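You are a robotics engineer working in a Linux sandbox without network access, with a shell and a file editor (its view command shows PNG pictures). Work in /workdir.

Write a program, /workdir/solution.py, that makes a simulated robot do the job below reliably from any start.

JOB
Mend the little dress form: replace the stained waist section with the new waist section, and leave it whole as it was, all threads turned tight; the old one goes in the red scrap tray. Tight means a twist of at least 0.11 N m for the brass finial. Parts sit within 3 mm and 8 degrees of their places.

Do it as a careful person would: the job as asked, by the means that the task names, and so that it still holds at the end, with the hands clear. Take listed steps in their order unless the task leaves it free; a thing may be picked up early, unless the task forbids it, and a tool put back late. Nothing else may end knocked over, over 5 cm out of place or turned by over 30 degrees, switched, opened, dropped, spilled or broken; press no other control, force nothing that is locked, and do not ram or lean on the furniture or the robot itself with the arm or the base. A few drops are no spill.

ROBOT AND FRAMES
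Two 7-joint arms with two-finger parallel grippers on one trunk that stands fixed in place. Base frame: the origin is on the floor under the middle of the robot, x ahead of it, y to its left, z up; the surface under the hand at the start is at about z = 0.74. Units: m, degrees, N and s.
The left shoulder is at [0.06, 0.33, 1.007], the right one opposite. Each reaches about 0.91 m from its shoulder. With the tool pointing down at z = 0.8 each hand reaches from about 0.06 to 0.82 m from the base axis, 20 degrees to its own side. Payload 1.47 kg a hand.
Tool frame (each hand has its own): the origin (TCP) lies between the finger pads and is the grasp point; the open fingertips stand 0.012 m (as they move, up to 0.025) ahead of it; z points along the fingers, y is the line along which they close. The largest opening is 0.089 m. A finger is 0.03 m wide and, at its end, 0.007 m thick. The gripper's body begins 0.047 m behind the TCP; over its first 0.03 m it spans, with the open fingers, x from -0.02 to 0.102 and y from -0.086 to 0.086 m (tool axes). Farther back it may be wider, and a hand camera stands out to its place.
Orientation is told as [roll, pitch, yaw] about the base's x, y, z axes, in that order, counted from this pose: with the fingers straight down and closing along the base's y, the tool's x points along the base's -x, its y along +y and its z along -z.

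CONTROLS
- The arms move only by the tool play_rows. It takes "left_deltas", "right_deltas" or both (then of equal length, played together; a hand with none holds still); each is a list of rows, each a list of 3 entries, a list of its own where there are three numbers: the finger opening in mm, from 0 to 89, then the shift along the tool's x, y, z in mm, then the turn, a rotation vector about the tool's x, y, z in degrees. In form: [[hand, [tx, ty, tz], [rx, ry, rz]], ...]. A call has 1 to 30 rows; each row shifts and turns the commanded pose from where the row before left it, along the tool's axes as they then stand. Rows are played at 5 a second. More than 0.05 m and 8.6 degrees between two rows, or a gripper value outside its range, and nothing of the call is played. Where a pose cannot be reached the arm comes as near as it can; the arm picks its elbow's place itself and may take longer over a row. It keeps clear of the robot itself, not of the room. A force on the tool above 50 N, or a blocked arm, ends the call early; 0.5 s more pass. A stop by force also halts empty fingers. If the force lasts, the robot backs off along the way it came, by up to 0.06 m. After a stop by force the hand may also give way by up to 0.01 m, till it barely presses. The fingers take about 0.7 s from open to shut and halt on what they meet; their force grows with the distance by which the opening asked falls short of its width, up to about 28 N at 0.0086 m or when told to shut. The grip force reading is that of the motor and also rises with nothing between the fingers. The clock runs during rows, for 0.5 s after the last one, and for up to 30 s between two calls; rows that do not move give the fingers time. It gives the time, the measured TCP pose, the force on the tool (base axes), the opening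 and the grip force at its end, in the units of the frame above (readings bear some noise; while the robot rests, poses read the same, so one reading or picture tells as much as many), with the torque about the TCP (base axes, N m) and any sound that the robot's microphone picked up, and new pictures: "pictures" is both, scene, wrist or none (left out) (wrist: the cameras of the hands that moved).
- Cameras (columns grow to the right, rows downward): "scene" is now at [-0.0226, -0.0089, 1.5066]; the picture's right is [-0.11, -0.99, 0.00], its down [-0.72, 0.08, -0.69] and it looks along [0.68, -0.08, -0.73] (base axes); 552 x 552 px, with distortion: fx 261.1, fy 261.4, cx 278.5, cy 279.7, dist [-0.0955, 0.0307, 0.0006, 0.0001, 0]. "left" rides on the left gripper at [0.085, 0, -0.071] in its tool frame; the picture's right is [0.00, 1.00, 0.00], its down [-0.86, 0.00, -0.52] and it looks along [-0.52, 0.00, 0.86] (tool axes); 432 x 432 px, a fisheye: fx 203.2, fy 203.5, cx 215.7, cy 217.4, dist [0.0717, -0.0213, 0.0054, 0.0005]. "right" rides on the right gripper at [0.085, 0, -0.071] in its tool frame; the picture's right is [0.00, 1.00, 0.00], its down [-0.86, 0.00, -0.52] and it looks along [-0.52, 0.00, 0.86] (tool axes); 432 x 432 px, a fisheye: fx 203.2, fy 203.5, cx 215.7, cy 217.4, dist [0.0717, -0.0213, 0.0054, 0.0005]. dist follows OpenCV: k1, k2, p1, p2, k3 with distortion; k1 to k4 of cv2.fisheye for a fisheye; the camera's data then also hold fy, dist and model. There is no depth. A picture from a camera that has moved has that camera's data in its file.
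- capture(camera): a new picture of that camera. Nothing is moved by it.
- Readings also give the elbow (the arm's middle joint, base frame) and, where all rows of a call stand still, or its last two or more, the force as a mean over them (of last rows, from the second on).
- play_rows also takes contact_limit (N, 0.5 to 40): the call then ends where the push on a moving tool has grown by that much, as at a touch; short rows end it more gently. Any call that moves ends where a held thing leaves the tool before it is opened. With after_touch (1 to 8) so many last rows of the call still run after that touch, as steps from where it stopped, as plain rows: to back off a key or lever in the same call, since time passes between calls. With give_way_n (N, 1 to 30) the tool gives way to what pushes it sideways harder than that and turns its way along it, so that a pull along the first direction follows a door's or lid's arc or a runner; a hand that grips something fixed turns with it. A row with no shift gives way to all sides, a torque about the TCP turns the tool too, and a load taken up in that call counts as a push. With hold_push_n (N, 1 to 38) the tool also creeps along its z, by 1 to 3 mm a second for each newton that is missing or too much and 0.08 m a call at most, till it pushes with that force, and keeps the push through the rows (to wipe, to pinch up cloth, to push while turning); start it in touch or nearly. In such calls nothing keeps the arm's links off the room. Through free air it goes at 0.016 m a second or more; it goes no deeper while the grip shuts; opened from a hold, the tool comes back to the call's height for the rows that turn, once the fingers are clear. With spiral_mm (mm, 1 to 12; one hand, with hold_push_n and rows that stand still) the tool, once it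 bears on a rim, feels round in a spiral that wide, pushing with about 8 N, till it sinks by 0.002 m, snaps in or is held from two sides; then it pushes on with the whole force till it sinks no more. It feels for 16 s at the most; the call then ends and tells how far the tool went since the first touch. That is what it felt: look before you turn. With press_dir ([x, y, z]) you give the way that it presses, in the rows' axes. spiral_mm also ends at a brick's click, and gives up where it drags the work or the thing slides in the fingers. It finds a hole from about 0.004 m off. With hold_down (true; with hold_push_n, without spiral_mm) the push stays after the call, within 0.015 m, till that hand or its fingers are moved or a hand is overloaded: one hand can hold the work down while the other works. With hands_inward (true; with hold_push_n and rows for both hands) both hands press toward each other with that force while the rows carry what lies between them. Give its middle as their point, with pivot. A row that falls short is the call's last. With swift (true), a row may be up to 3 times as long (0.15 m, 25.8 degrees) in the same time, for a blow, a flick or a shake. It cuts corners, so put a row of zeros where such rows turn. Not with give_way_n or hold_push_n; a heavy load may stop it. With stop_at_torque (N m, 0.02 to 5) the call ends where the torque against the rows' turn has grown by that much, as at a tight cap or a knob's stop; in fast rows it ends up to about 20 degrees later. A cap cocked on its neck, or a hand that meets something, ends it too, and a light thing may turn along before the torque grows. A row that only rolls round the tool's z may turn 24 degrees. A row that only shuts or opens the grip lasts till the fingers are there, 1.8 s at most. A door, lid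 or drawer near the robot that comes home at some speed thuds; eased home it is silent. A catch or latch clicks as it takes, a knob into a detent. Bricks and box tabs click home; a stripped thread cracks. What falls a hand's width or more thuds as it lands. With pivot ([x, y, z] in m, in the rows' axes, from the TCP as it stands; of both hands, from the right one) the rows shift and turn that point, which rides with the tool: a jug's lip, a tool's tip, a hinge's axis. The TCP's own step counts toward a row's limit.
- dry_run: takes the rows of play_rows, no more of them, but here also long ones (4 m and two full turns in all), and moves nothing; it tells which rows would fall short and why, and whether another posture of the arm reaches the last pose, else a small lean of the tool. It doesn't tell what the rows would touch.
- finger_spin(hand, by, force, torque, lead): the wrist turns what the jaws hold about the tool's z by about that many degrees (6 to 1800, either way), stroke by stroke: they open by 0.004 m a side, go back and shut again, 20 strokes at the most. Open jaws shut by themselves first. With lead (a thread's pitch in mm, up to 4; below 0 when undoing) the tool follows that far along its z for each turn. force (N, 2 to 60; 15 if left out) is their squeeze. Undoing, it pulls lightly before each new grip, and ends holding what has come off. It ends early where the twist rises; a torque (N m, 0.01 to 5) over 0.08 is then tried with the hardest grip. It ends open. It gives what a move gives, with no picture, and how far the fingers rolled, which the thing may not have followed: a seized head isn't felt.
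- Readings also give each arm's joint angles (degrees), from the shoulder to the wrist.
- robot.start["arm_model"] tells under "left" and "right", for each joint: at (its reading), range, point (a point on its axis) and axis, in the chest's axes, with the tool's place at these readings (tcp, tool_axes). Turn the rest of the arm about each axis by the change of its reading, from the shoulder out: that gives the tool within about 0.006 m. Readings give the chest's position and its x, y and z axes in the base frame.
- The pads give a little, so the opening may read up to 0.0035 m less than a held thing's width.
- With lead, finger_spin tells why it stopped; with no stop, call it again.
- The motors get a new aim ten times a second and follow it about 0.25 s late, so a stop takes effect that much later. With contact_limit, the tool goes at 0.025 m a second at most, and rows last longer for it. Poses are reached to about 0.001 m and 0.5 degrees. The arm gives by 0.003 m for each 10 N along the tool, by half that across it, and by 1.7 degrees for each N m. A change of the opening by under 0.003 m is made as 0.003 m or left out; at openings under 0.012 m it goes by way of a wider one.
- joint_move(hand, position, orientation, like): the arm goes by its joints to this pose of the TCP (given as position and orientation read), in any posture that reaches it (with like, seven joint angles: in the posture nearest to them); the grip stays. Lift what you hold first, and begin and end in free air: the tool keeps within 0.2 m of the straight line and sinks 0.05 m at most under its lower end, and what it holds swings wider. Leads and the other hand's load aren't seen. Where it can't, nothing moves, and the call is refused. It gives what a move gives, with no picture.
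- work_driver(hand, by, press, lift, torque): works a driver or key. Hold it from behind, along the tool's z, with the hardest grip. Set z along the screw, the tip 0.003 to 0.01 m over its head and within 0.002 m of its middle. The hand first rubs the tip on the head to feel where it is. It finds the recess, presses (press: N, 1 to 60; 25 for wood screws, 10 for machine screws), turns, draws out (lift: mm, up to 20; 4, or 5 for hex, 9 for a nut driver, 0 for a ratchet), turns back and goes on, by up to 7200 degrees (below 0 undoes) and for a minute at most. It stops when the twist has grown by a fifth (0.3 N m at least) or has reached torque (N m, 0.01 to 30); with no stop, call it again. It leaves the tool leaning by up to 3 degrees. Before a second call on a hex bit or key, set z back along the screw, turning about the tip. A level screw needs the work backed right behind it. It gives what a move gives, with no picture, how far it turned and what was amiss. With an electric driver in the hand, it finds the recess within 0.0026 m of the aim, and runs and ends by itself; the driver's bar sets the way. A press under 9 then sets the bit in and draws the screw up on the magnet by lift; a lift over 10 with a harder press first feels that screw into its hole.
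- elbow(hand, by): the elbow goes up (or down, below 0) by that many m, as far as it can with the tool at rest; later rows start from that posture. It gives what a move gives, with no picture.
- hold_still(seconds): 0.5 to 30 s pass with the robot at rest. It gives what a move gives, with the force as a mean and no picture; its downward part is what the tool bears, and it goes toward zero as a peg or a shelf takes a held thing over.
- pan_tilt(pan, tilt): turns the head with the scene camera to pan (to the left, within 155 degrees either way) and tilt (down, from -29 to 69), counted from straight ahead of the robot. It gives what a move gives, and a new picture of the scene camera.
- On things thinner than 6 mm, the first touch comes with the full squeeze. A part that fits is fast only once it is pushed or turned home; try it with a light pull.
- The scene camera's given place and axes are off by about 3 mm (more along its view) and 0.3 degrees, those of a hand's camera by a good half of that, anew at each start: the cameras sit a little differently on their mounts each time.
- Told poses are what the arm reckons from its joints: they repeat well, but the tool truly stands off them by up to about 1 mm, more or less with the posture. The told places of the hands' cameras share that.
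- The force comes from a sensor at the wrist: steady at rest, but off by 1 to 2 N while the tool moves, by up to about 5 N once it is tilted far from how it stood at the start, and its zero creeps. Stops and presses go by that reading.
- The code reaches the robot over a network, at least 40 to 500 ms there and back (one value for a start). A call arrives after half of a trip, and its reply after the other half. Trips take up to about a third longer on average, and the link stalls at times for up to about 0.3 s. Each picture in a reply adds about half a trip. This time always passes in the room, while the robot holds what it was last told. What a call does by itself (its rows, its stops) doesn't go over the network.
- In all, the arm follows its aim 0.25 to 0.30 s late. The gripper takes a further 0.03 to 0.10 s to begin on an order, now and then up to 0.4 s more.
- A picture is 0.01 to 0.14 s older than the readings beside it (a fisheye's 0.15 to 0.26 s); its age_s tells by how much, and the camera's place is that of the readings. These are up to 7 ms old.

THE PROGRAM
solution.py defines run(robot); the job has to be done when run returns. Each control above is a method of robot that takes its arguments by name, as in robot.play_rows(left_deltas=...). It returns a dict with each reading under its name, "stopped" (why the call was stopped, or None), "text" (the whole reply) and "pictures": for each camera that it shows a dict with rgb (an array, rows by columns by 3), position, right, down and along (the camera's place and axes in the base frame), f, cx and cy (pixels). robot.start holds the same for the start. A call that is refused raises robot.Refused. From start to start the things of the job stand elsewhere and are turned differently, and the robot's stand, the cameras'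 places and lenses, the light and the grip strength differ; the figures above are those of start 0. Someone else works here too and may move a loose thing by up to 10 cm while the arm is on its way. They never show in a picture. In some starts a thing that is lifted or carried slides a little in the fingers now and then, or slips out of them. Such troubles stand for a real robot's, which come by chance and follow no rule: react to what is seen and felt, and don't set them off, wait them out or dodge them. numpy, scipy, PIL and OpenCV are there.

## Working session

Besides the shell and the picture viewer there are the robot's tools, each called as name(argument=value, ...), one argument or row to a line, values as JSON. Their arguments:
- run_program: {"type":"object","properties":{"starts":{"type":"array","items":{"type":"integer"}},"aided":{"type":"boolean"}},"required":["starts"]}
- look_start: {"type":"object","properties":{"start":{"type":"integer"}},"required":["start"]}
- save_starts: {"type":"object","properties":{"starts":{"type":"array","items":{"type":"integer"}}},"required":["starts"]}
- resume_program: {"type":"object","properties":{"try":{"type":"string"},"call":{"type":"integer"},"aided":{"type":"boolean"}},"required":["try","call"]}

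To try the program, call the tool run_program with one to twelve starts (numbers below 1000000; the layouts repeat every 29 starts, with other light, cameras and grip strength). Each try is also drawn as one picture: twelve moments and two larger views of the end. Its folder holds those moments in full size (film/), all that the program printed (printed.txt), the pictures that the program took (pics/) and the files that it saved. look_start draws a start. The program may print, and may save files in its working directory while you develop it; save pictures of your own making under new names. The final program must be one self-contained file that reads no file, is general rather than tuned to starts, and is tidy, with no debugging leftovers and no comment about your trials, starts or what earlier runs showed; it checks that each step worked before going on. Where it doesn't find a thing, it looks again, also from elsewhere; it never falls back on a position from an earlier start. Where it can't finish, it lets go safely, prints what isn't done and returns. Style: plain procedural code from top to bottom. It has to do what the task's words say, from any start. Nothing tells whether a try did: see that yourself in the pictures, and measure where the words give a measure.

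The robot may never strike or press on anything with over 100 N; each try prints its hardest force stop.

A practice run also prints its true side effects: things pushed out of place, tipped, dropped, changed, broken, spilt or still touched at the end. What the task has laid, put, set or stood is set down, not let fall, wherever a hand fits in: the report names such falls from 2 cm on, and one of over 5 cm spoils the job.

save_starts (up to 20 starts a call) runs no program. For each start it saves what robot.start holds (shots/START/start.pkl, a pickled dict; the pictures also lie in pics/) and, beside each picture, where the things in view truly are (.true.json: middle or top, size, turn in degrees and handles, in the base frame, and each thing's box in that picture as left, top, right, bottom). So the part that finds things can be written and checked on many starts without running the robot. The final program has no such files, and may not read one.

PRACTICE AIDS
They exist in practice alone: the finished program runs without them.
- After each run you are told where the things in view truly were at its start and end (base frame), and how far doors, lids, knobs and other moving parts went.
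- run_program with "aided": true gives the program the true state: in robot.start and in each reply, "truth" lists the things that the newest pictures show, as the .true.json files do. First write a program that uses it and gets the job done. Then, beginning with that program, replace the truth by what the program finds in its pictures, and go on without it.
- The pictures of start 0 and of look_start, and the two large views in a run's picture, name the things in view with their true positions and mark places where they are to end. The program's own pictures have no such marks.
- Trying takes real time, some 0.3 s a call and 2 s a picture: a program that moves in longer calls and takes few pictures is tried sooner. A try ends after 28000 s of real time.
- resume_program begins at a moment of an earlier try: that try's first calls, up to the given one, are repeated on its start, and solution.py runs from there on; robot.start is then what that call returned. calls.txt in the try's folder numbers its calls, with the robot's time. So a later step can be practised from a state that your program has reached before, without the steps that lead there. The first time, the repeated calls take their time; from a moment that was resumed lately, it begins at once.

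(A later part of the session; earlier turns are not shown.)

```bash
cd /workdir; sed -n 420,860p dev/main.py
```

```text
    return wrap(heading + 40 * SIDE[hand]) - 40 * SIDE[hand]


def measured_axes(hand):
    return Rotation.from_euler('xyz', READING[hand + '_orientation'], degrees=True).as_matrix() @ np.diag([-1, 1, -1])


def hand_pose(hand):
    axes = measured_axes(hand)
    heading = within_wrist(hand, bearing(axes[:, 1]) + 90)
    tilt = np.degrees(np.arctan2(axes[:, 2] @ towards(heading), -axes[2, 2]))
    return np.array(READING[hand + '_position']), heading, tilt


def raised(pose, height):
    return pose[0] + up(height), pose[1], pose[2]


def poses_along(start, path, step, turn):
    poses = []
    for goal in path:
        swing = np.hypot(goal[1] - start[1], goal[2] - start[2])
        count = int(max(np.linalg.norm(goal[0] - start[0]) / step, swing / turn)) + 1
        poses += [tuple(a + (b - a) * k / count for a, b in zip(start, goal)) for k in range(1, count + 1)]
        start = goal
    return poses


def rows_along(hand, path, step, turn):
    position, axes, rows = hand_pose(hand)[0], measured_axes(hand), []
    for goal, heading, tilt in poses_along(hand_pose(hand), path, step, turn):
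        goal_axes = tool_axes(heading, tilt)
        rows.append([GRIP[hand], (axes.T @ (goal - position) * 1000).tolist(),
                     Rotation.from_matrix(axes.T @ goal_axes).as_rotvec(degrees=True).tolist()])
        position, axes = goal, goal_axes
    return rows


def still(hand, count=1):
    return [[GRIP[hand], [0, 0, 0], [0, 0, 0]]] * count


def gap(hand):
    return READING[hand + '_finger_gap'] * 1000


def play(robot, hand, rows, **options):
    """Play rows; True if nothing stopped them. Raises Lost when a carried part leaves the fingers."""
    for first in range(0, len(rows), 30):
        READING.update(robot.play_rows(**{hand + '_deltas': rows[first:first + 30]}, **options))
        record(hand, options)  #DBG
        if hand in HELD and (gap(hand) < GRIP[hand] + 5 or 'left the tool' in str(READING['stopped'])):
            say('SLIP', HELD[hand][0], state(hand), loud=True)  #DBG
            del HELD[hand]
            raise Lost
        if READING['stopped']:
            return False
    return True


def move(robot, hand, *path, step=0.04, **options):
    """Go through these poses in straight lines; True if the last one is reached."""
    unhindered = play(robot, hand, rows_along(hand, path, step, 7), **options)
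    if unhindered and np.linalg.norm(hand_pose(hand)[0] - path[-1][0]) > 0.008: say('SHORT', path[-1], state(hand), loud=True)  #DBG
    return unhindered and np.linalg.norm(hand_pose(hand)[0] - path[-1][0]) < 0.008


def rise(robot, hand, height):
    move(robot, hand, raised(hand_pose(hand), height), step=0.02)


def rise_to(robot, hand, height):
    if hand_pose(hand)[0][2] < height - 0.002:
        rise(robot, hand, height - hand_pose(hand)[0][2])


def settle(robot, hand, pose):
    for _ in range(3):
        if np.linalg.norm(hand_pose(hand)[0] - pose[0]) > 0.0006 or abs(hand_pose(hand)[1] - pose[1]) > 1:
            move(robot, hand, pose, step=0.01)


def set_grip(robot, hand, opening):
    GRIP[hand] = float(min(opening, 89))
    play(robot, hand, still(hand))


def route(hand, goal):
    """The lowest way to the goal that keeps the hand and its load off the things on the table."""
    start, heights, points = hand_pose(hand), height_map(), bulk(hand, max(gap(hand), GRIP[hand]))
    points = np.vstack([points, points + measured_axes(hand).T @ up(-0.01)])
    if is_clear(heights, points, poses_along(start, [goal], 0.015, 5)):
        return [goal]
    for level in (0.85, 0.95, SAFE_HEIGHT):
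        first, last = (raised(pose, max(level - pose[0][2], 0)) for pose in (start, goal))
        if is_clear(heights, points, poses_along(first, [last], 0.015, 5)):
            break
    return [first, last, goal]


def go_to(robot, hand, goal, *onward):
    """Go to the goal if it and the onward poses are in reach from the arm's posture; True once there."""
    way = route(hand, goal)
    try:
        trial = robot.dry_run(**{hand + '_deltas': rows_along(hand, [*way, *onward], 0.25, 40)})
    except robot.Refused:
        return False
    return 'every row is in reach' in trial['text'] and move(robot, hand, *way)


def rest(robot, hand):
    """Take the hand up and to its own side, out of the other's way, and unwind the arm if need be."""
    position, heading = np.array([0.27, 0.45 * SIDE[hand], 1.27]), -130 * SIDE[hand]
    there = np.linalg.norm(hand_pose(hand)[0] - position) < 0.02 or go_to(robot, hand, (position, heading, 0))
    if not there or READING[hand + '_joint angles'][5] < 0:
        rise_to(robot, hand, 1.17)
        say('UNWIND', state(hand), READING[hand + '_joint angles'], loud=True)  #DBG
        if hand_pose(hand)[0][2] < 1.08:
            raise Unfinished(f'the {hand} arm cannot get clear of the table')
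        READING.update(robot.joint_move(hand=hand, position=position.tolist(), orientation=[0, 0, wrap(heading + 180)],
                                        like=robot.start[hand + '_joint angles']))
        record(hand, {})  #DBG


def travel(robot, hand, goal, *onward):
    """Go to the goal with the other hand out of the way, an empty hand also by way of its resting place."""
    if any(abs(heading + 40 * SIDE[hand]) > 165 for _, heading, _ in (goal, *onward)):
        return False
    rest(robot, 'left' if hand == 'right' else 'right')
    if go_to(robot, hand, goal, *onward):
        return True
    if hand in HELD:
        return False
    rest(robot, hand)
    return go_to(robot, hand, goal, *onward)


def look(robot, hand):
    play(robot, hand, still(hand), pictures='wrist')
    return view_of(READING['pictures'][hand], hand)


# ---------------------------------------------------------------- finding things

def hand_for(point):
    return 'left' if point[1] > 0 else 'right'


def overviews(robot, near):
    """Pictures of the table from one high place after another, the nearest first."""
    places = sorted([(0.42, 0.05, 0), (0.42, 0.3, 0), (0.42, -0.2, 0)], key=lambda place: apart(place, near))
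    for x, y, tilt in places + [(0.5, 0.15, -15), (0.36, -0.05, 20)]:
        hand = next(iter(HELD), hand_for((x, y)))
        if travel(robot, hand, (np.array([x, y, 1.09]), -170 * SIDE[hand], tilt)):
            yield look(robot, hand)


def survey(robot):
    """Find the form, the trays and the free part of the table."""
    views = [view_of(robot.start['pictures'][hand], hand) for hand in SIDE]
    for shift in ([0.05, 0.08, 0], [-0.08, 0.05, 0.03], [0.1, -0.08, 0], None):
        centre, rim = spot_form(views), spot_tray(views)
        if centre is not None and rim is not None:
            break
        if shift is None:
            raise Unfinished('the dress form or the red tray is not to be seen')
        position, heading, tilt = hand_pose('left')
        move(robot, 'left', (position + shift, heading, tilt))
        views.append(look(robot, 'left'))
    map_table(views)
    FORM.update(pose=(centre, turned(-90)), parts=['old waist', *UPPER_PARTS[::-1]], bias=[])
    BENCH.update(rim=rim, tray=rim.mean(0), spares=centre, turner=hand_for(centre))
    green = np.max([smooth(likeness(from_above(view, TABLE + 0.008), 'green'), 0.11) for view in views], 0)
    score = green * np.max([colour_patches(view, 'new waist') for view in views], 0)
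    BENCH['spares'] = GRID[np.unravel_index(score.argmax(), score.shape)]
    say('survey', centre, BENCH['tray'], BENCH['spares'], BENCH['edge'])  #DBG


def body_top():
    return min(SEAT['neck'], SEAT[FORM['parts'][-1]] + 0.022) if FORM['parts'] else SEAT['new waist']


def see_form(view, afresh=False):
    """Update the form's pose from a picture; False if it does not show."""
    shape = body_up_to(body_top())
    pose, quality = fit(view, shape, FORM['pose'], STANDING)
    if afresh or quality < 0.6:
        centres = [centre for centre in (pose[0], spot_form([view])) if centre is not None]
        yaws = bearing(FORM['pose'][1][:, 0]) + (np.arange(0, 360, 30) if afresh else np.array([-25, 0, 25]))
        pose, quality = best_of(fit(view, shape, (centre, turned(yaw)), STANDING) for centre in centres for yaw in yaws)
    say('form', pose[0], round(bearing(pose[1][:, 0]), 1), 'q%.2f' % quality, true('form', pose))  #DBG
    if quality > 0.4:
        FORM['pose'] = pose
    return quality > 0.4


def watch_form(robot, hand, viewpoint, afresh=False):
    """Go to the pose that viewpoint() gives and look at the form, till it is seen to stand still there."""
    elsewhere = overviews(robot, FORM['pose'][0])
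    for _ in range(TRIES):
        before = FORM['pose']
        if not travel(robot, hand, viewpoint()):
            rest(robot, hand)
            continue
        view = look(robot, hand)
        if not see_form(view, afresh):
            if not any(see_form(other, afresh) for other in elsewhere):
                break
        elif apart(before[0], FORM['pose'][0]) < 0.008 and before[1][:, 0] @ FORM['pose'][1][:, 0] > 0.995:
            return view
    raise Unfinished('the dress form is not to be seen standing')


def plan_row():
    """Choose the hand that carries the parts and the line on the table where they wait."""
    yaw = bearing(FORM['pose'][1][:, 0])
    hand = 'left' if wrap(2 * yaw + 184) > 0 else 'right'
    x = min(FORM['pose'][0][0] - 0.15, BENCH['tray'][0] - 0.16, 0.37)
    BENCH.update({'carrier': hand, 'row x': max(x, 0.32, BENCH['edge'] + 0.07), 'row yaw': 90 * np.sign(yaw),
                  'turn': 0 if yaw * SIDE[hand] < 0 else 180})
    say('row', BENCH['carrier'], BENCH['turner'], BENCH['row x'])  #DBG


def grip_on(hand, name, pose, heading, tilt):
    """The hand pose that takes an upright part, with the finger tips just above its underside."""
    lean = np.radians(tilt)
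    height = 0.0247 * np.cos(lean) + 0.015 * abs(np.sin(lean)) + 0.0012
    position = at_height(centre_of(name, pose), pose[0][2] + height) - 0.0115 * np.sin(lean) * towards(heading)
    return position, within_wrist(hand, heading), tilt


def side_grip(name, pose):
    return grip_on(BENCH['carrier'], name, pose, bearing(pose[1][:, 0]) + BENCH['turn'], SIDE_TILT)


def on_post(height):
    return at_height(FORM['pose'][0], height), FORM['pose'][1]


def loose_seat(name):
    """The height to which the part slides down the post."""
    return SEAT[name] + THREAD_LENGTH * (name == 'finial')


def over_post():
    position, heading, tilt = side_grip('neck', on_post(1.018))
    return position - 0.03 * towards(heading), heading, tilt


def beside_post():
    """From here the form shows past a part in the hand."""
    position, heading, tilt = side_grip('neck', on_post(STUD_TOP + 0.008))
    return position - 0.09 * towards(heading) - [0.11, 0, 0], heading, tilt


def height_on_post(view, name):
    """The height of the part's underside if it is on the post, else None."""
    seat, scores = loose_seat(name), {}
    for height in [seat] + [height for height in (BAR_TOP, STUD_TOP) if height > seat]:
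        expected, gain = on_post(height), 0
        if height == seat and name not in ROUND_PARTS:
            without, with_it = (fit(view, body_up_to(top), FORM['pose'], STANDING) for top in (seat, seat + 0.022))
            expected, gain = (at_height(with_it[0][0], seat), with_it[0][1]), with_it[1] - without[1]
        pose, quality = fit(view, SHAPE[name], expected, NEAR_BY, with_hole=False)
        scores[height] = quality + gain - 40 * np.linalg.norm(pose[0] - expected[0])
    say('on post', name, {h: round(q, 2) for h, q in scores.items()})  #DBG
    return max(scores, key=scores.get) if max(scores.values()) > 0.41 else None


def check_post(robot, name):
    """Look whether the part is on the post, and note how high."""
    if name in FORM['parts']:
        FORM['parts'].remove(name)
    FORM['height'] = height_on_post(watch_form(robot, BENCH['carrier'], beside_post), name)
    if FORM['height'] is not None:
        FORM['parts'].append(name)
    return FORM['height'] is not None


def inspect(robot, name, pose):
    """Look closely and slantwise at what may be the part, to tell how it lies."""
    hand = hand_for(pose[0])
    GRIP[hand] = 89.0
    yaw = bearing(pose[1][:, 0])
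    headings = sorted((within_wrist(hand, yaw + 90 * k) for k in (1, 3)), key=lambda heading: towards(heading)[0])
    for height in (0.87, 0.95, SAFE_HEIGHT):
        for heading in headings + [-170 * SIDE[hand]]:
            viewpoint = (at_height(pose[0] + 0.06 * towards(heading), height), heading, 0)
            if is_clear(height_map(), hand_points(89), [raised(viewpoint, -0.02)]) and travel(robot, hand, viewpoint):
                pose, quality = best_of(spot_part(look(robot, hand), name, pose[0], 0.06))
                say('inspect', name, describe(pose), 'q%.2f' % quality, true(name, pose))  #DBG
                if quality > GOOD_FIT:
                    PLACE[name] = pose
                return quality > GOOD_FIT
    return False


def search(robot, name, near):
    """Look over the table for a part, from one place after another."""
    PLACE.pop(name, None)
    for view in overviews(robot, near):
        found = spot_part(view, name, near, 0.55)
        say('search', name, [(describe(pose), round(quality, 2)) for pose, quality in found])  #DBG
        if any(quality > 0.35 and inspect(robot, name, pose) for pose, quality in found[:2]):
            return
    raise Unfinished(f'the {name} is not to be found')


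def follow(view, name):
    """Update a part's place from a close picture; gives how far it has moved."""
    before = PLACE[name]
    pose, quality = fit(view, SHAPE[name], before, LEVEL)
    if quality < GOOD_FIT:
        pose, quality = best_of(spot_part(view, name, before[0], 0.14))
        if quality > GOOD_FIT and name not in ROUND_PARTS and pose[1][:, 0] @ before[1][:, 0] < 0.5:
            quality = 0
    say('follow', name, describe(pose), 'q%.2f' % quality, true(name, pose))  #DBG
    if quality < GOOD_FIT:
        raise Lost
    PLACE[name] = at_height(pose[0], pose[0][2] + floor_at(pose[0]) - points_of(name, pose)[:, 2].min()), pose[1]
    return apart(centre_of(name, pose), centre_of(name, before))


def check_camera(view, hand, name):
    """A section on the table stands at a known height: correct the camera's place by it."""
    if name in UPPER_PARTS and name not in ROUND_PARTS and LENS[hand]['checks'] < 4:
        error = fit(view, SHAPE[name], PLACE[name], LEVEL)[0][0][2] - PLACE[name][0][2]
        LENS[hand]['checks'] += 1
        LENS[hand]['shift'] = LENS[hand]['shift'] - camera_axes(view) @ up(error / LENS[hand]['checks'])
        say('lens', LENS[hand]['shift'] * 1000)  #DBG


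def held_pose(hand):
    position, axes = HELD[hand][1]
    return hand_pose(hand)[0] + measured_axes(hand) @ position, measured_axes(hand) @ axes


def hold(hand, name, pose):
    axes = measured_axes(hand)
    HELD[hand] = name, (axes.T @ (pose[0] - hand_pose(hand)[0]), axes.T @ pose[1])


def see_held(view, hand):
    """Measure how the part sits in the fingers; False if that does not show."""
    name, expected = HELD[hand][0], held_pose(hand)
    ahead = 0.008 * towards(hand_pose(hand)[1])
    starts = [(expected[0] + shift, expected[1]) for shift in (0, ahead, -ahead, up(-0.008))]
    pose, quality = best_of(fit(view, SHAPE[name], start, ANY_WAY) for start in starts)
    lean = np.degrees(np.arccos(min(pose[1][2, 2], 1)))  #DBG
    if name in ROUND_PARTS:
        pose = pose[0], Rotation.align_vectors([pose[1][:, 2]], [expected[1][:, 2]])[0].as_matrix() @ expected[1]
    if pose[1][2, 2] > np.cos(np.radians(13 if name in ROUND_PARTS else 6)):
        level = turned(bearing(pose[1][:, 0]))
        position = fit(view, SHAPE[name], (pose[0], level), LEVEL)[0][0]
        has_slid = abs(position[2] - expected[0][2]) > 0.004
        pose = position if has_slid else at_height(position, expected[0][2]), level
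    say('held', name, 'moved', ((pose[0] - expected[0]) * 1000).round(1), 'lean %.1f q%.2f' % (lean, quality), true(name, pose))  #DBG
    if quality > 0.35:
        hold(hand, name, pose)
    return quality > 0.35


# ---------------------------------------------------------------- handling the parts

def opening_for(name):
    return min(SHAPE[name]['width'] + 25, 89.0)


def close_on(robot, hand, name, pose):
    """Shut the fingers; True if what they meet is as wide as the part."""
    width = SHAPE[name]['width']
    set_grip(robot, hand, max(width - 16, 13))
    say('grip', name, state(hand))  #DBG
    if abs(gap(hand) - width) > 5:
        set_grip(robot, hand, opening_for(name))
        return False
    hold(hand, name, pose)
    return True


def release(robot, hand):
    name = HELD.pop(hand)[0]
    set_grip(robot, hand, opening_for(name))


def carrying_to(hand, goal, heading, tilt):
    """The hand pose that brings the held part's underside to the goal."""
    return goal - tool_axes(heading, tilt) @ HELD[hand][1][0], heading, tilt


def lowered_to(hand, point, heading, tilt):
    """The hand pose that rests the held part on the table with its centre over the point."""
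    name, (position, axes) = HELD[hand]
    pose = tool_axes(heading, tilt) @ position, tool_axes(heading, tilt) @ axes
    lowest = points_of(name, pose)[:, 2].min()
    return at_height(point - centre_of(name, pose), floor_at(point) - lowest), heading, tilt


def row_poses(hand, tilt):
    """Hand poses that lay the held part on bare table, the nearest to its place in the row first."""
    name, (_, axes) = HELD[hand]
    side = SIDE[BENCH['carrier']]
    heading = within_wrist(hand, BENCH['row yaw'] - bearing(tool_axes(0, tilt) @ axes[:, 1]) + 90)
    headings = [heading] if name not in ROUND_PARTS else [-90 * SIDE[hand], -30 * SIDE[hand]]
    slot = np.array([BENCH['row x'], 0.035 + side * (0.145 - ROW[name]), 0])
    shifts = [np.array([x, y, 0]) for x in (0, 0.04, -0.03, 0.08) for y in np.arange(-0.4, 0.41, 0.025)]
    bare, heights = smooth(BENCH['bare'], 0.08) > 0.9, height_map()
    later_grip = side_grip(name, (up(TABLE), turned(BENCH['row yaw'])))
    for shift in sorted(shifts, key=np.linalg.norm):
        point = slot + shift
        if (bare[tuple(cells(point))] and floor_at(point) == TABLE and heights[apart(GRID, point) < 0.035].max() == 0
                and is_clear(heights, hand_points(opening_for(name)), [(later_grip[0] + point, *later_grip[1:])])):
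            yield from (lowered_to(hand, point, heading, tilt) for heading in headings)


def tray_poses(hand, tilt):
    """Hand poses that lay the held part in the middle of the red tray."""
    for swing in (0, -15, 15, -30, 30, -45, 45, 60, -60, 90, -90, 120, -120):
        yield lowered_to(hand, BENCH['tray'] @ np.eye(2, 3), (-45 if hand == 'left' else 70) + swing, tilt)


def set_down(robot, hand, poses):
    """Lower the held part at the first of these hand poses that is free, till it touches, and let go."""
    name, heights, tried = HELD[hand][0], height_map(), []
    for pose in poses:
        if len(tried) == TRIES:
            break
        if any(apart(pose[0], other[0]) < 0.05 for other in tried):
            continue
        if is_clear(heights, bulk(hand, opening_for(name)), [pose]) and travel(robot, hand, raised(pose, 0.04), pose):
            move(robot, hand, raised(pose, -0.008), step=0.004, contact_limit=2.5)
            say('down', name, round((hand_pose(hand)[0][2] - pose[0][2]) * 1000, 1), state(hand))  #DBG
            if hand_pose(hand)[0][2] < pose[0][2] + 0.015:
                rise(robot, hand, 0.0005)
                PLACE[name] = held_pose(hand)
                release(robot, hand)
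                rise(robot, hand, 0.06)
                view = look(robot, hand)
                follow(view, name)
                check_camera(view, hand, name)
                return
```

```bash
cd /workdir; sed -n 860,1263p dev/main.py
```

```text
                return
            tried.append(pose)
            rise(robot, hand, 0.03)
    raise Unfinished(f'there is no room to set the {name} down')


def ways_to_take(name):
    """Grips for a part on the table: hand, hand pose, and the tilt at which the part is upright again.

    The tilt is None for the grip in which the part can go straight on the post.
    """
    position, axes = pose = PLACE[name]
    centre, yaw = centre_of(name, pose), bearing(axes[:, 0])
    if axes[2, 2] > 0.7:
        for swing in (0, 30, -30, 60, -60) if name in ROUND_PARTS else (0,):
            facing = turned(BENCH['row yaw'] + swing) if name in ROUND_PARTS else axes
            yield BENCH['carrier'], side_grip(name, (position, facing)), None
    for hand in sorted(SIDE, key=lambda hand: -SIDE[hand] * centre[1]):
        if axes[2, 2] > 0.7:
            for tilt in (0, 25, -20, 50):
                for heading in range(0, 360, 30) if name in ROUND_PARTS else (yaw + 180, yaw):
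                    yield hand, grip_on(hand, name, pose, heading, tilt), tilt
        elif axes[2, 2] < -0.7:
            for heading in (yaw, yaw + 180):
                yield hand, grip_on(hand, name, (at_height(centre - 0.008 * towards(heading), floor_at(centre)),
                                                 np.eye(3)), heading, -40), 78
        else:
            top = bearing(axes[:, 2])
            for swing, tilt, tilt_after in ((0, -30, 60), (180, 60, -30)):
                grip = grip_on(hand, name, (at_height(centre, floor_at(centre)), np.eye(3)), top + swing, tilt)
                yield hand, (at_height(position + 0.026 * towards(top), grip[0][2]), *grip[1:]), tilt_after


def approach(robot, name):
    """Take a hand over the part, for the first grip that is free and in reach."""
    heights, points = height_map(without=name), hand_points(opening_for(name))
    for hand, grip, tilt_after in ways_to_take(name):
        GRIP[hand] = opening_for(name)
        if is_clear(heights, points, [grip]) and travel(robot, hand, raised(grip, 0.06), grip):
            say('take', name, hand, grip, tilt_after)  #DBG
            return hand, grip, tilt_after
    raise Unfinished(f'the {name} lies where no hand can take it')


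def take_from_table(robot, name):
    """Take a part as it lies. Gives the hand, and the tilt at which it has to be set down first, if any."""
    for _ in range(2 * TRIES):
        hand, grip, tilt_after = approach(robot, name)
        if follow(look(robot, hand), name) > 0.003:
            continue
        lowered = move(robot, hand, grip, step=0.005, contact_limit=3)
        if lowered or hand_pose(hand)[0][2] < grip[0][2] + 0.006:
            if not lowered:
                rise(robot, hand, 0.004)
            pose = PLACE[name]
            if name in ROUND_PARTS:
                spin = wrap(grip[1] - BENCH['turn'] - bearing(pose[1][:, 0])) if pose[1][2, 2] > 0.7 else 0
                pose = pose[0], turned(spin) @ pose[1]
            if follow(look(robot, hand), name) < 0.005 and close_on(robot, hand, name, pose):
                del PLACE[name]
                rise(robot, hand, 0.04)
                return hand, tilt_after
        rise(robot, hand, 0.06)
    raise Unfinished(f'the {name} could not be picked up')


def take_from_post(robot, name):
    """Lift the topmost part off the post and learn from it where the post is."""
    hand = BENCH['carrier']
    GRIP[hand] = opening_for(name)
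    for _ in range(TRIES):
        watch_form(robot, hand, over_post)
        height = FORM.get('height') or SEAT[name]
        grip = side_grip(name, on_post(height))
        move(robot, hand, (at_height(grip[0], hand_pose(hand)[0][2]), *grip[1:]), raised(grip, 0.03))
        if move(robot, hand, grip, step=0.005, contact_limit=3):
            pose, quality = fit(look(robot, hand), SHAPE[name], on_post(height), LEVEL, with_hole=False)
            say('top', name, describe(pose), 'q%.2f' % quality, true(name, pose))  #DBG
            if quality > 0.35 and apart(pose[0], FORM['pose'][0]) < 0.008:
                facing = FORM['pose'][1] if name in ROUND_PARTS else pose[1]
                grip = side_grip(name, (at_height(pose[0], height), facing))
                settle(robot, hand, grip)
                if close_on(robot, hand, name, (pose[0], facing)) and lift_off(robot, hand, grip, height):
                    break
        rise_to(robot, hand, SAFE_HEIGHT)
    else:
        raise Unfinished(f'the {name} does not come off the post')
    FORM['parts'].remove(name)
    FORM['height'] = None
    travel(robot, hand, beside_post())
    view = look(robot, hand)
    see_held(view, hand)
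    if name in ROUND_PARTS and not LENS[hand]['shift'].any():
        LENS[hand]['shift'] = np.array([-HELD[hand][1][0][1], 0, 0])
        say('lens shift', LENS[hand]['shift'])  #DBG
    elif see_form(view) and LENS[hand]['checks'] and apart(pose[0], FORM['pose'][0]) < 0.005:
        FORM['bias'].append(at_height(pose[0] - FORM['pose'][0], 0))
        say('bias', (FORM['bias'][-1] * 1000).round(1))  #DBG


def lift_off(robot, hand, grip, height):
    """Draw the held part up over the stud; where it binds, put it back and give False."""
    if move(robot, hand, raised(grip, STUD_TOP + 0.008 - height), step=0.005, contact_limit=7):
        return True
    say('BINDS', state(hand), loud=True)  #DBG
    move(robot, hand, grip, step=0.004, contact_limit=12)
    release(robot, hand)
    return False


def take(robot, name):
    """Get the part into the carrying hand, in the grip that fits on the post."""
    if name in FORM['parts']:
        return take_from_post(robot, name)
    for _ in range(TRIES):
        hand, tilt_after = take_from_table(robot, name)
        if tilt_after is None:
            return None
        set_down(robot, hand, row_poses(hand, tilt_after))
    raise Unfinished(f'the {name} could not be set upright')


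def slide_down(robot, hand, seated):
    """Lower the held part along the post, feeling for the hole where it rests; True once it is seated."""
    name = HELD[hand][0]
    near_enough = seated + (0.0025 if name == 'finial' else 0.005)
    for _ in range(4):
        position, heading, tilt = hand_pose(hand)
        options = {} if name == 'finial' else {'give_way_n': 1.5}
        move(robot, hand, (at_height(position, seated - 0.004), heading, tilt), step=0.004,
             contact_limit=2.5 if name == 'finial' else 4, **options)
        say('slide', name, round((hand_pose(hand)[0][2] - seated) * 1000, 1), state(hand))  #DBG
        if hand_pose(hand)[0][2] < near_enough:
            return True
        play(robot, hand, still(hand, 3), hold_push_n=4, spiral_mm=4, press_dir=(-measured_axes(hand)[2]).tolist())
        say('SPIRAL', name, round((hand_pose(hand)[0][2] - seated) * 1000, 1), state(hand))  #DBG
        if hand_pose(hand)[0][2] < near_enough:
            return True
        if hand_pose(hand)[0][2] > position[2] - 0.002:
            break
    return False


def put_on_post(robot, name):
    """Thread the held part on the post and let go; where it does not go on, take it back to the row."""
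    hand = BENCH['carrier']
    for _ in range(3):
        if not see_held(watch_form(robot, hand, beside_post), hand):
            break
        axes = held_pose(hand)[1]
        _, heading, tilt = hand_pose(hand)
        heading += wrap(bearing(FORM['pose'][1][:, 0]) - bearing(axes[:, 0]))
        post = FORM['pose'][0] + (np.median(FORM['bias'], 0) if FORM['bias'] else 0)
        above = carrying_to(hand, at_height(post, STUD_TOP + 0.006), heading, tilt)
        if axes[2, 2] < 0.999 or np.linalg.norm(above[0] - side_grip(name, on_post(STUD_TOP + 0.006))[0]) > 0.012:
            break
        move(robot, hand, raised(above, 0.008))
        see_held(look(robot, hand), hand)
        above = carrying_to(hand, at_height(post, STUD_TOP + 0.004), heading, tilt)
        settle(robot, hand, above)
        say('above', name, true('form', (post, None)), state(hand))  #DBG
        if slide_down(robot, hand, above[0][2] - STUD_TOP - 0.004 + loose_seat(name)):
            release(robot, hand)
            rise_to(robot, hand, SAFE_HEIGHT)
            if not check_post(robot, name):
                raise Lost
            return
        move(robot, hand, (at_height(hand_pose(hand)[0], above[0][2] + 0.008), heading, tilt), step=0.005, contact_limit=8)
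    set_down(robot, hand, row_poses(hand, hand_pose(hand)[2]))


def recover(robot, name):
    """Take the hands away from a part that got out of them, and find it again."""
    hand = min(SIDE, key=lambda hand: READING[hand + '_position'][2])
    near = hand_pose(hand)[0]
    say('RECOVER', name, near, loud=True)  #DBG
    set_grip(robot, hand, 89)
    rise_to(robot, hand, near[2] + 0.06 if apart(near, FORM['pose'][0]) > 0.08 else SAFE_HEIGHT)
    PLACE.pop(name, None)
    if apart(near, FORM['pose'][0]) > 0.2 or not check_post(robot, name):
        search(robot, name, near)


def see_tray(view):
    rim = spot_tray([view])
    if rim is not None:
        BENCH.update(rim=rim, tray=rim.mean(0))


def is_at(name, goal):
    if goal == 'post':
        return name in FORM['parts'] and FORM['height'] == loose_seat(name)
    if goal == 'tray':
        return name in PLACE and all(cv2.pointPolygonTest(np.float32(BENCH['rim']), point[:2].tolist(), False) > 0
                                     for point in points_of(name, PLACE[name])[::6])
    return name in PLACE and apart(PLACE[name][0], [BENCH['row x'], PLACE[name][0][1]]) < 0.1 and PLACE[name][1][2, 2] > 0.7


def bring(robot, name, goal):
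    """Bring a part to the 'row', the 'tray' or the 'post', from wherever it is."""
    say('----', name, goal)  #DBG
    for _ in range(TRIES):
        try:
            take(robot, name)
            hand = BENCH['carrier']
            if goal == 'post':
                put_on_post(robot, name)
            elif goal == 'tray':
                see_tray(look(robot, hand))
                set_down(robot, hand, tray_poses(hand, SIDE_TILT))
            else:
                set_down(robot, hand, row_poses(hand, SIDE_TILT))
        except Lost:
            recover(robot, name)
        if is_at(name, goal):
            return
    raise Unfinished(f'the {name} did not get to the {goal}')


# ---------------------------------------------------------------- turning the finial

def twist(robot, hand, angle, rate=24, pitch=0, **options):
    """Turn the hand about the upright through its grasp point, clockwise from above, sinking a pitch (mm) a turn."""
    lean = np.radians(BENCH['lean'])
    down = np.array([-np.sin(lean), 0, np.cos(lean)])
    count = int(abs(angle) / min(rate, 8 if lean else 24)) + 1 if angle else 8
    if 'hold_push_n' in options:
        options['press_dir'] = down.tolist()
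    row = [GRIP[hand], (down * pitch * angle / 360 / count).tolist(), (down * angle / count).tolist()]
    return play(robot, hand, [row] * count, **options)


def plan_strokes(robot):
    """Choose the least lean of the hand at which it can work round the finial."""
    hand, centre = BENCH['turner'], FORM['pose'][0]
    middle = bearing(centre - [0.06, 0.33 * SIDE[hand], 0])
    for lean, swing in ((0, 120), (20, 55), (30, 40)):
        if travel(robot, hand, *((at_height(centre, SAFE_HEIGHT), middle + k * swing, lean) for k in (0, -1, 1))):
            BENCH.update(lean=lean, swing=swing, middle=middle)
            say('strokes', lean, swing, middle)  #DBG
            return
    raise Unfinished('the finial is out of reach')


def centre_on_finial(robot):
    """Put the open fingers round the finial and give the middle of its underside.

    Looks from three sides tell the finial's place apart from the camera's mounting error.
    """
    hand, middle, swing, lean = (BENCH[key] for key in ('turner', 'middle', 'swing', 'lean'))
    GRIP[hand] = 60.0
    for _ in range(3):
        view = watch_form(robot, hand, lambda: (at_height(FORM['pose'][0], SAFE_HEIGHT), middle, lean))
        pose, quality = fit(view, SHAPE['finial'], on_post(SEAT['finial'] + 0.003), LEVEL)
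        if quality < 0.4 or not move(robot, hand, (at_height(pose[0], 1.003), middle, lean), step=0.005, contact_limit=3):
            continue
        seen, terms = [], []
        for heading in (middle, middle - swing, middle + swing):
            twist(robot, hand, hand_pose(hand)[1] - heading)
            pose, quality = fit(look(robot, hand), SHAPE['finial'], pose, LEVEL)
            say('finial', pose[0], 'q%.2f' % quality, true('finial', pose))  #DBG
            if quality > 0.4:
                seen.append(pose[0])
                terms.append(np.hstack([np.eye(2), turned(heading)[:2, :2]]))
        if len(seen) == 3:
            solution = np.linalg.lstsq(np.vstack(terms), np.array(seen)[:, :2].ravel(), rcond=None)[0]
            say('centre', solution, true('finial', (at_height(solution, np.mean(seen, 0)[2]), None)))  #DBG
            return at_height(solution, np.mean(seen, 0)[2])
    raise Unfinished('the finial is not to be seen on the post')


def grip_finial(robot, centre, heading, lift):
    """Go round with open fingers and take the finial, which stands this much over its seat."""
    hand, lean = BENCH['turner'], BENCH['lean']
    set_grip(robot, hand, 42)
    twist(robot, hand, hand_pose(hand)[1] - heading)
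    height = grip_on(hand, 'finial', on_post(SEAT['finial'] + max(lift, 0.001) + 0.002), heading, lean)[0][2]
    settle(robot, hand, (at_height(centre, height), heading, lean))
    set_grip(robot, hand, 13)
    if abs(gap(hand) - SHAPE['finial']['width']) > 4:
        raise Unfinished('the fingers do not find the finial')


def wrench(robot, angle, torque):
    """Turn the finial slowly while pressing the form on the table; True if this torque is met on the way."""
    hand = BENCH['turner']
    twist(robot, hand, 0, hold_push_n=4)
    twist(robot, hand, angle, rate=2, hold_push_n=4, stop_at_torque=torque)
    say('wrench', angle, torque, state(hand), true_finial())  #DBG
    return 'torque grew' in str(READING['stopped'])


def leave_finial(robot):
    set_grip(robot, BENCH['turner'], 60)
    rise_to(robot, BENCH['turner'], SAFE_HEIGHT)


def unscrew_finial(robot):
    """Turn the finial till a light pull lifts it, and leave it standing on the stud."""
    hand, middle, swing = (BENCH[key] for key in ('turner', 'middle', 'swing'))
    centre = centre_on_finial(robot)
    FORM['tight height'], lift = centre[2], 0
    grip_finial(robot, centre, middle - swing, lift)
    wrench(robot, -30, 0.3)
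    for _ in range(int(3200 / (2 * swing))):
        grip_finial(robot, centre, middle - swing, lift)
        start = hand_pose(hand)[1]
        twist(robot, hand, hand_pose(hand)[1] - middle - swing, pitch=1, stop_at_torque=0.22)
        lift += (hand_pose(hand)[1] - start) / 360000
        say('unscrew', round(lift * 360000), state(hand), true_finial())  #DBG
        if lift > 0.85 * THREAD_LENGTH:
            pose = hand_pose(hand)
            free = move(robot, hand, raised(pose, 0.004), step=0.001, contact_limit=3)
            say('pull', free, state(hand))  #DBG
            move(robot, hand, pose, step=0.002)
            if free:
                leave_finial(robot)
                FORM['height'] = loose_seat('finial')
                return
    raise Unfinished('the finial does not come loose')


def tighten(robot, centre, lift):
    """Turn the finial home; True if, gripped anew, it still resists with the twist that counts as tight."""
    for angle, torque in ((50, 0.2), (36, TIGHT)):
        grip_finial(robot, centre, BENCH['middle'] + 25, lift)
        resists = wrench(robot, angle, torque)
    return resists


def screw_on_finial(robot):
    """Screw the finial down from where it stands on the stud, and check that it ends as low as it was."""
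    hand, middle, swing = (BENCH[key] for key in ('turner', 'middle', 'swing'))
    centre = centre_on_finial(robot)
    lift = centre[2] - FORM['tight height']
    for stroke in range(int(5000 / (2 * swing))):
        grip_finial(robot, centre, middle + swing, lift)
        start = hand_pose(hand)[1]
        if stroke * 2 * swing < 400:
            unhindered = twist(robot, hand, 2 * swing, rate=15, hold_push_n=2, stop_at_torque=0.1)
        else:
            unhindered = twist(robot, hand, 2 * swing, rate=24 if lift > 0.0025 else 8, pitch=1, stop_at_torque=0.08)
        lift -= (start - hand_pose(hand)[1]) / 360000
        say('screw %.1f' % (lift * 1000), unhindered, state(hand), true_finial())  #DBG
        if not unhindered and tighten(robot, centre, lift):
            leave_finial(robot)
            if centre_on_finial(robot)[2] > FORM['tight height'] + 0.002:
                raise Unfinished('the finial binds before it is down')
            leave_finial(robot)
            return
    raise Unfinished('the finial does not get tight')


# ---------------------------------------------------------------- the job

def finish(robot):
    """Set down whatever is still held and take both hands clear."""
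    for hand in SIDE:
        try:
            if hand in HELD:
                if apart(hand_pose(hand)[0], FORM['pose'][0]) < 0.05:
                    move(robot, hand, raised(hand_pose(hand), SAFE_HEIGHT - hand_pose(hand)[0][2]), contact_limit=8)
                set_down(robot, hand, row_poses(hand, hand_pose(hand)[2]))
        except (Unfinished, Lost, robot.Refused):
            HELD.pop(hand, None)
    for hand in sorted(SIDE, key=lambda hand: READING[hand + '_position'][2]) if 'tray' in BENCH else ():
        try:
            set_grip(robot, hand, max(GRIP[hand], 70))
            rise_to(robot, hand, SAFE_HEIGHT)
            rest(robot, hand)
        except (Unfinished, robot.Refused) as reason:
            print(f'The {hand} hand is not back at rest: {reason}.')


def run(robot):
    for knowledge in (READING, GRIP, LENS, HELD, PLACE, FORM, BENCH):
        knowledge.clear()
    READING.update(robot.start)
    GRIP.update(left=89.0, right=89.0)
    record('left', {})  #DBG
    try:
        survey(robot)
        hand = BENCH['turner']
        watch_form(robot, hand, lambda: (at_height(FORM['pose'][0] - [0.07, 0, 0], SAFE_HEIGHT), -130 * SIDE[hand], 0),
                   afresh=True)
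        plan_row()
        plan_strokes(robot)
        unscrew_finial(robot)
        for name in UPPER_PARTS:
            bring(robot, name, 'row')
        bring(robot, 'old waist', 'tray')
        if not inspect(robot, 'new waist', (at_height(BENCH['spares'], TRAY_FLOOR), FORM['pose'][1])):
            search(robot, 'new waist', BENCH['spares'])
        for name in ['new waist', *UPPER_PARTS[::-1]]:
            bring(robot, name, 'post')
        screw_on_finial(robot)
        print('The dress form is mended.')
    except (Unfinished, robot.Refused) as reason:
        print(f'Not finished: {reason}. On the post: {", ".join(FORM.get("parts", [])) or "nothing"}.')
        say('UNFINISHED', reason, traceback.format_exc())  #DBG
    except Exception:  #DBG
        say('CRASH', traceback.format_exc()); print('CRASH', traceback.format_exc()[-300:])  #DBG
    finish(robot)
    close_log()  #DBG
```

```bash
cd /workdir; grep -n -E "new waist|survey|row " runs/023_start18/log.txt | cut -c1-260; echo; grep -n -E "SHORT|UNWIND|RECOVER|SLIP" runs/023_start18/log.txt | cut -c1-300; echo ----13; tail -30 runs/023_start13/log.txt | cut -c1-330
```

```text
1:0 survey [0.6175 0.17   0.795 ] [ 0.58   -0.0112] [0.59  0.345 0.   ] 0.23950000000000013
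4:10 row right left 0.37
87:397 inspect new waist [0.5953 0.345  0.7457] yaw 95 up 1.00 q0.79 | err [ 2.  -1.   1.7] true yaw -86.0 tilt 0
88:397 ---- new waist post
89:402 take new waist left (([0.595 , 0.345 , 0.7716]), (-85.01795575295887), 0) 0
90:403 follow new waist [0.593  0.3442 0.7441] yaw 97 up 1.00 q0.75 | err [-0.3 -1.9  0.1] true yaw -86.0 tilt 0
91:407 follow new waist [0.5932 0.344  0.7439] yaw 96 up 1.00 q0.69 | err [-0.1 -2.  -0.1] true yaw -86.0 tilt 0
92:409 grip new waist l[0.5948 0.3441 0.7711] -85/0 F[-0.2, -0.2, 0.2] M[0.01, -0.02, 0.02] g46.4
94:426 down new waist -0.4 l[ 0.4079 -0.0847  0.7667] 88/0 F[-0.1, -0.2, 0.4] M[0.0, -0.01, 0.01] g46.4
95:431 follow new waist [ 0.4069 -0.0846  0.7408] yaw -90 up 1.00 q0.79 | err [-0.8  1.3  0.8] true yaw 87.0 tilt 0
96:444 take new waist right (([ 0.4072, -0.0946,  0.7666]), (89.89750891636743), 60) None
97:444 follow new waist [ 0.4094 -0.0879  0.7401] yaw -93 up 1.00 q0.83 | err [ 1.7 -2.   0.1] true yaw 87.0 tilt 0
98:446 take new waist right (([ 0.4091, -0.0979,  0.7666]), (86.50082260719967), 60) None
99:447 follow new waist [ 0.4092 -0.0878  0.7393] yaw -94 up 1.00 q0.83 | err [ 1.4 -1.9 -0.7] true yaw 87.0 tilt 0
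100:451 follow new waist [ 0.4091 -0.088   0.7398] yaw -93 up 1.00 q0.74 | err [ 1.4 -2.1 -0.2] true yaw 87.0 tilt 0
101:453 grip new waist r[ 0.4095 -0.0979  0.7669] 86/60 F[-0.4, -2.9, -0.2] M[0.25, -0.08, -0.07] g46.8
103:458 held new waist moved [ 1.4 -1.7  0. ] lean 2.3 q0.66 | err [-0.4 -3.3 -0.2] true yaw 51.0 tilt 0
104:461 held new waist moved [-0.2 -0.3  0. ] lean 3.3 q0.64 | err [-0.4 -3.6 -0.2] true yaw 52.0 tilt 0
105:464 above new waist | err [-0.1 -1.8] true yaw -129.0 tilt 0 old r[0.613  0.1611 1.0122] 52/60 F[-0.1, -3.2, -1.1] M[0.31, -0.07, 0.19] g46.8
106:467 slide new waist 126.4 r[0.6128 0.1606 0.9922] 52/60 F[-1.0, -4.1, -0.7] M[0.28, -0.07, 0.17] g46.8
107:477 SPIRAL new waist 46.4 r[0.6128 0.1605 0.9122] 52/61 F[-0.3, -3.1, -0.8] M[0.28, -0.07, 0.15] g46.8
108:478 slide new waist 41.0 r[0.6125 0.1606 0.9068] 52/60 F[-0.2, -3.4, -0.6] M[0.27, -0.06, 0.19] g46.8
109:499 SPIRAL new waist 0.1 r[0.6118 0.1612 0.8659] 50/61 F[-5.7, -7.2, 4.9] M[0.31, -0.07, 0.17] g46.8
111:507 on post new waist {0.839: (0.69), 0.967: (0.03), 0.981: (0.03)}
199:863    TEXT stopped in row 3 (left hand): the torque grew by the amount asked; the commanded pose is now the measured one []
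201:875    TEXT stopped in row 10 (left hand): the torque grew by the amount asked; the commanded pose is now the measured one []
203:882    TEXT stopped in row 2 (left hand): the torque grew by the amount asked; the commanded pose is now the measured one []

93:420 SHORT (([ 0.3679, -0.1097,  0.8071]), (87.80031097240743), 0) l[ 0.3669 -0.1073  0.8435] 87/-0 F[-0.1, 0.0, 0.0] M[-0.01, -0.01, 0.01] g46.4
----13
879 screw 2.2 True l[0.5002 0.154  0.9991] -15/-0 F[-1.3, 2.7, 1.8] M[-0.02, 0.02, 0.01] g28.1 | [0.499, 0.154, 0.992] -57.0 form [0.499, 0.154] -86.0
889    TEXT stopped in row 15 (left hand): the torque grew by the amount asked; the commanded pose is now the measured one []
889 screw 1.9 False l[0.5001 0.1547 0.9985] -3/0 F[-1.2, 2.3, -0.2] M[-0.01, -0.01, -0.06] g28.1 | [0.499, 0.154, 0.992] -57.0 form [0.499, 0.154] -86.0
900 wrench 50 0.2 l[0.5007 0.1541 0.9989] -14/0 F[0.4, 3.7, 3.1] M[0.03, -0.11, 0.03] g27.6 | [0.499, 0.154, 0.992] -57.0 form [0.499, 0.154] -86.0
910    TEXT stopped in row 5 (left hand): the torque grew by the amount asked; the commanded pose is now the measured one []
910 wrench 36 0.14 l[0.5    0.1549 0.9993] -4/0 F[-0.7, 2.3, -0.1] M[-0.04, -0.05, -0.08] g27.2 | [0.499, 0.154, 0.992] -57.0 form [0.499, 0.154] -86.0
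915 SHORT (([0.5001, 0.1551, 1.17  ]), (-3.4000000000000057), (0.5)) l[0.4995 0.1546 1.0769] -3/1 F[-0.1, 0.0, 0.0] M[0.0, -0.03, -0.01] g60.4
915 UNWIND l[0.4995 0.1546 1.0769] -3/1 F[-0.1, 0.0, 0.0] M[0.0, -0.03, -0.01] g60.4 [27.3, 36.1, -12.8, 48.8, -172.7, -95.3, -165.8]
915 UNFINISHED the left arm cannot get clear of the table Traceback (most recent call last):
  File "solution.py", line 1255, in run
    screw_on_finial(robot)
    ~~~~~~~~~~~~~~~^^^^^^^
  File "solution.py", line 1206, in screw_on_finial
    if centre_on_finial(robot)[2] > FORM['tight height'] + 0.002:
       ~~~~~~~~~~~~~~~~^^^^^^^
  File "solution.py", line 1112, in centre_on_finial
    view = watch_form(robot, hand, lambda: (at_height(FORM['pose'][0], SAFE_HEIGHT), middle, lean))
  File "solution.py", line 621, in watch_form
    if not travel(robot, hand, viewpoint()):
           ~~~~~~^^^^^^^^^^^^^^^^^^^^^^^^^^
  File "solution.py", line 553, in travel
    rest(robot, hand)
    ~~~~^^^^^^^^^^^^^
  File "solution.py", line 538, in rest
    raise Unfinished(f'the {hand} arm cannot get clear of the table')
<run_path>.Unfinished: the left arm cannot get clear of the table

917 SHORT (([0.4995, 0.1545, 1.17  ]), (-3.4000000000000057), (0.5)) l[0.4984 0.1557 1.08  ] -3/1 F[-0.4, 0.2, -0.1] M[-0.04, -0.05, -0.01] g70.4
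917 UNWIND l[0.4984 0.1557 1.08  ] -3/1 F[-0.4, 0.2, -0.1] M[-0.04, -0.05, -0.01] g70.4 [27.6, 35.2, -12.9, 49.7, -173.0, -94.8, -165.8]
924 END
```

```bash
cd /workdir; cat tmp/st.py; cat dev/res.py; cat dev/ed.py; cat dev/build.py; ls dev tmp | head -120
```

```text
"""offline state restore"""
import sys,pickle,numpy as np,cv2
sys.path.insert(0,'/workdir/dev')
import sol as S
S.say=lambda *a,**k: print(' '.join(str(x) for x in a).replace('np.float64','').replace('array',''))
_c={}
def load(run):
    if run not in _c:
        _c.clear(); _c[run]=pickle.load(open(f'/workdir/runs/{run}/log.pkl','rb'))
    return _c[run]
def restore(run,t,pic=False):
    D=load(run); L=[e for e in D['log'] if (e['pics'] or not pic)]
    e=min(L,key=lambda e:abs(e['now']['t']-t))
    for d,v in((S.READING,e['now']),(S.LENS,e['lens']),(S.HELD,e['held']),(S.PLACE,e['place']),(S.FORM,e['form']),(S.BENCH,D['bench']),(S._TRUTH,e['truth'])):
        d.clear(); d.update(v)
    S.GRIP.update(left=89.,right=89.)
    if pic: return e,S.view_of(e['pics'][e['hand']],e['hand'])
    return e
def draw(im,view,shape,pose,col,z=1):
    line=S.outline(view,shape['rings']@pose[1].T+pose[0],100)[0]
    for p in line: cv2.circle(im,(int((p[0]+.5)*z),int((p[1]+.5)*z)),1,col,-1)
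def big(e,z=2): return cv2.resize(e['pics'][e['hand']]['rgb'],None,fx=z,fy=z,interpolation=cv2.INTER_CUBIC)
def save(ims,out='/workdir/tmp/v.png',cols=None):
    cols=cols or len(ims); ims=list(ims)
    while len(ims)%cols: ims.append(ims[0]*0)
    cv2.imwrite(out,np.vstack([np.hstack(ims[i:i+cols]) for i in range(0,len(ims),cols)])[...,::-1])
"""python3 dev/res.py script.py RUN:T [RUN:T ...]  -> solution.py that restores the program state at that moment (chosen by robot.start t) and runs script's go(robot)"""
import sys,pickle,base64,zlib
states={}
for a in sys.argv[2:]:
    run,t=a.split(':'); D=pickle.load(open(f'/workdir/runs/{run}/log.pkl','rb'))
    i=min(range(len(D['log'])),key=lambda i:abs(D['log'][i]['now']['t']-float(t))); e=D['log'][i]
    calls=[l.split() for l in open(f'/workdir/runs/{run}/calls.txt') if l[0].isdigit()]
    c=min(calls,key=lambda l:abs(float(l[1])-e['now']['t']))
    states[e['now']['t']]=dict({k:e[k] for k in('lens','held','place','form','truth')},bench=D['bench'],grip=e.get('grip'))
    print(run,'t',e['now']['t'],'call',c)
s=open('/workdir/dev/main.py').read()+open('/workdir/dev/dbg.py').read()+open(sys.argv[1]).read()
s+='''
import base64,zlib
def run(robot):
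    st=pickle.loads(zlib.decompress(base64.b64decode(%r)))
    e=st[min(st,key=lambda t:abs(t-robot.start['t']))]
    READING.update(robot.start)
    for d,k in((LENS,'lens'),(HELD,'held'),(PLACE,'place'),(FORM,'form'),(BENCH,'bench'),(_TRUTH,'truth')): d.update(e[k])
    GRIP.update(e['grip'] or {h:(max(SHAPE[HELD[h][0]]['width']-16,13) if h in HELD else gap(h)) for h in SIDE})
    try: go(robot)
    except Exception: say('CRASH',traceback.format_exc()); print(traceback.format_exc()[-400:])
    close_log()
'''%base64.b64encode(zlib.compress(pickle.dumps(states)))
open('/workdir/solution.py','w').write(s)
p='/workdir/dev/main.py'; s=open(p).read()
def rep(a,b,n=1):
    global s
    assert s.count(a)==n,(s.count(a),a)
    s=s.replace(a,b)
def between(a,b,new):
    global s
    assert s.count(a)==1,(s.count(a),a)
    i=s.index(a); j=s.index(b,i); s=s[:i]+new+s[j:]
def done():
    open(p,'w').write(s)
    import os; os.system('cd /workdir; python3 dev/build.py debug dev/sol.py && python3 dev/build.py debug')
import sys
s=open('/workdir/dev/main.py').read()
if 'debug' in sys.argv: s+=open('/workdir/dev/dbg.py').read()
else: s=''.join(l for l in s.splitlines(True) if '#DBG' not in l)
open(sys.argv[-1] if sys.argv[-1].endswith('.py') and len(sys.argv)>1 else '/workdir/solution.py','w').write(s)
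compile(s,'solution','exec'); print(len(s.splitlines()),'lines')
dev:
a1.py
a2.py
base.py
build.py
calib.py
db.py
dbg.py
e1.py
e2.py
e3.py
e4.py
ed.py
ev.py
geo.py
kin.py
layouts.pkl
logs.py
main.py
mkdb.py
mkdb2.py
mont.py
res.py
see.py
sol.py

tmp:
a.png
a.py
b.png
b.py
c.png
c.py
db.npy
dbm.pkl
ins.py
log.txt
m1.py
m2.py
m3.py
m4.py
s1.py
s10.py
s2.py
s3.py
s4.py
s5.py
s6.py
s7.py
s8.py
s9.py
st.py
t1.py
v.png
x.py
```

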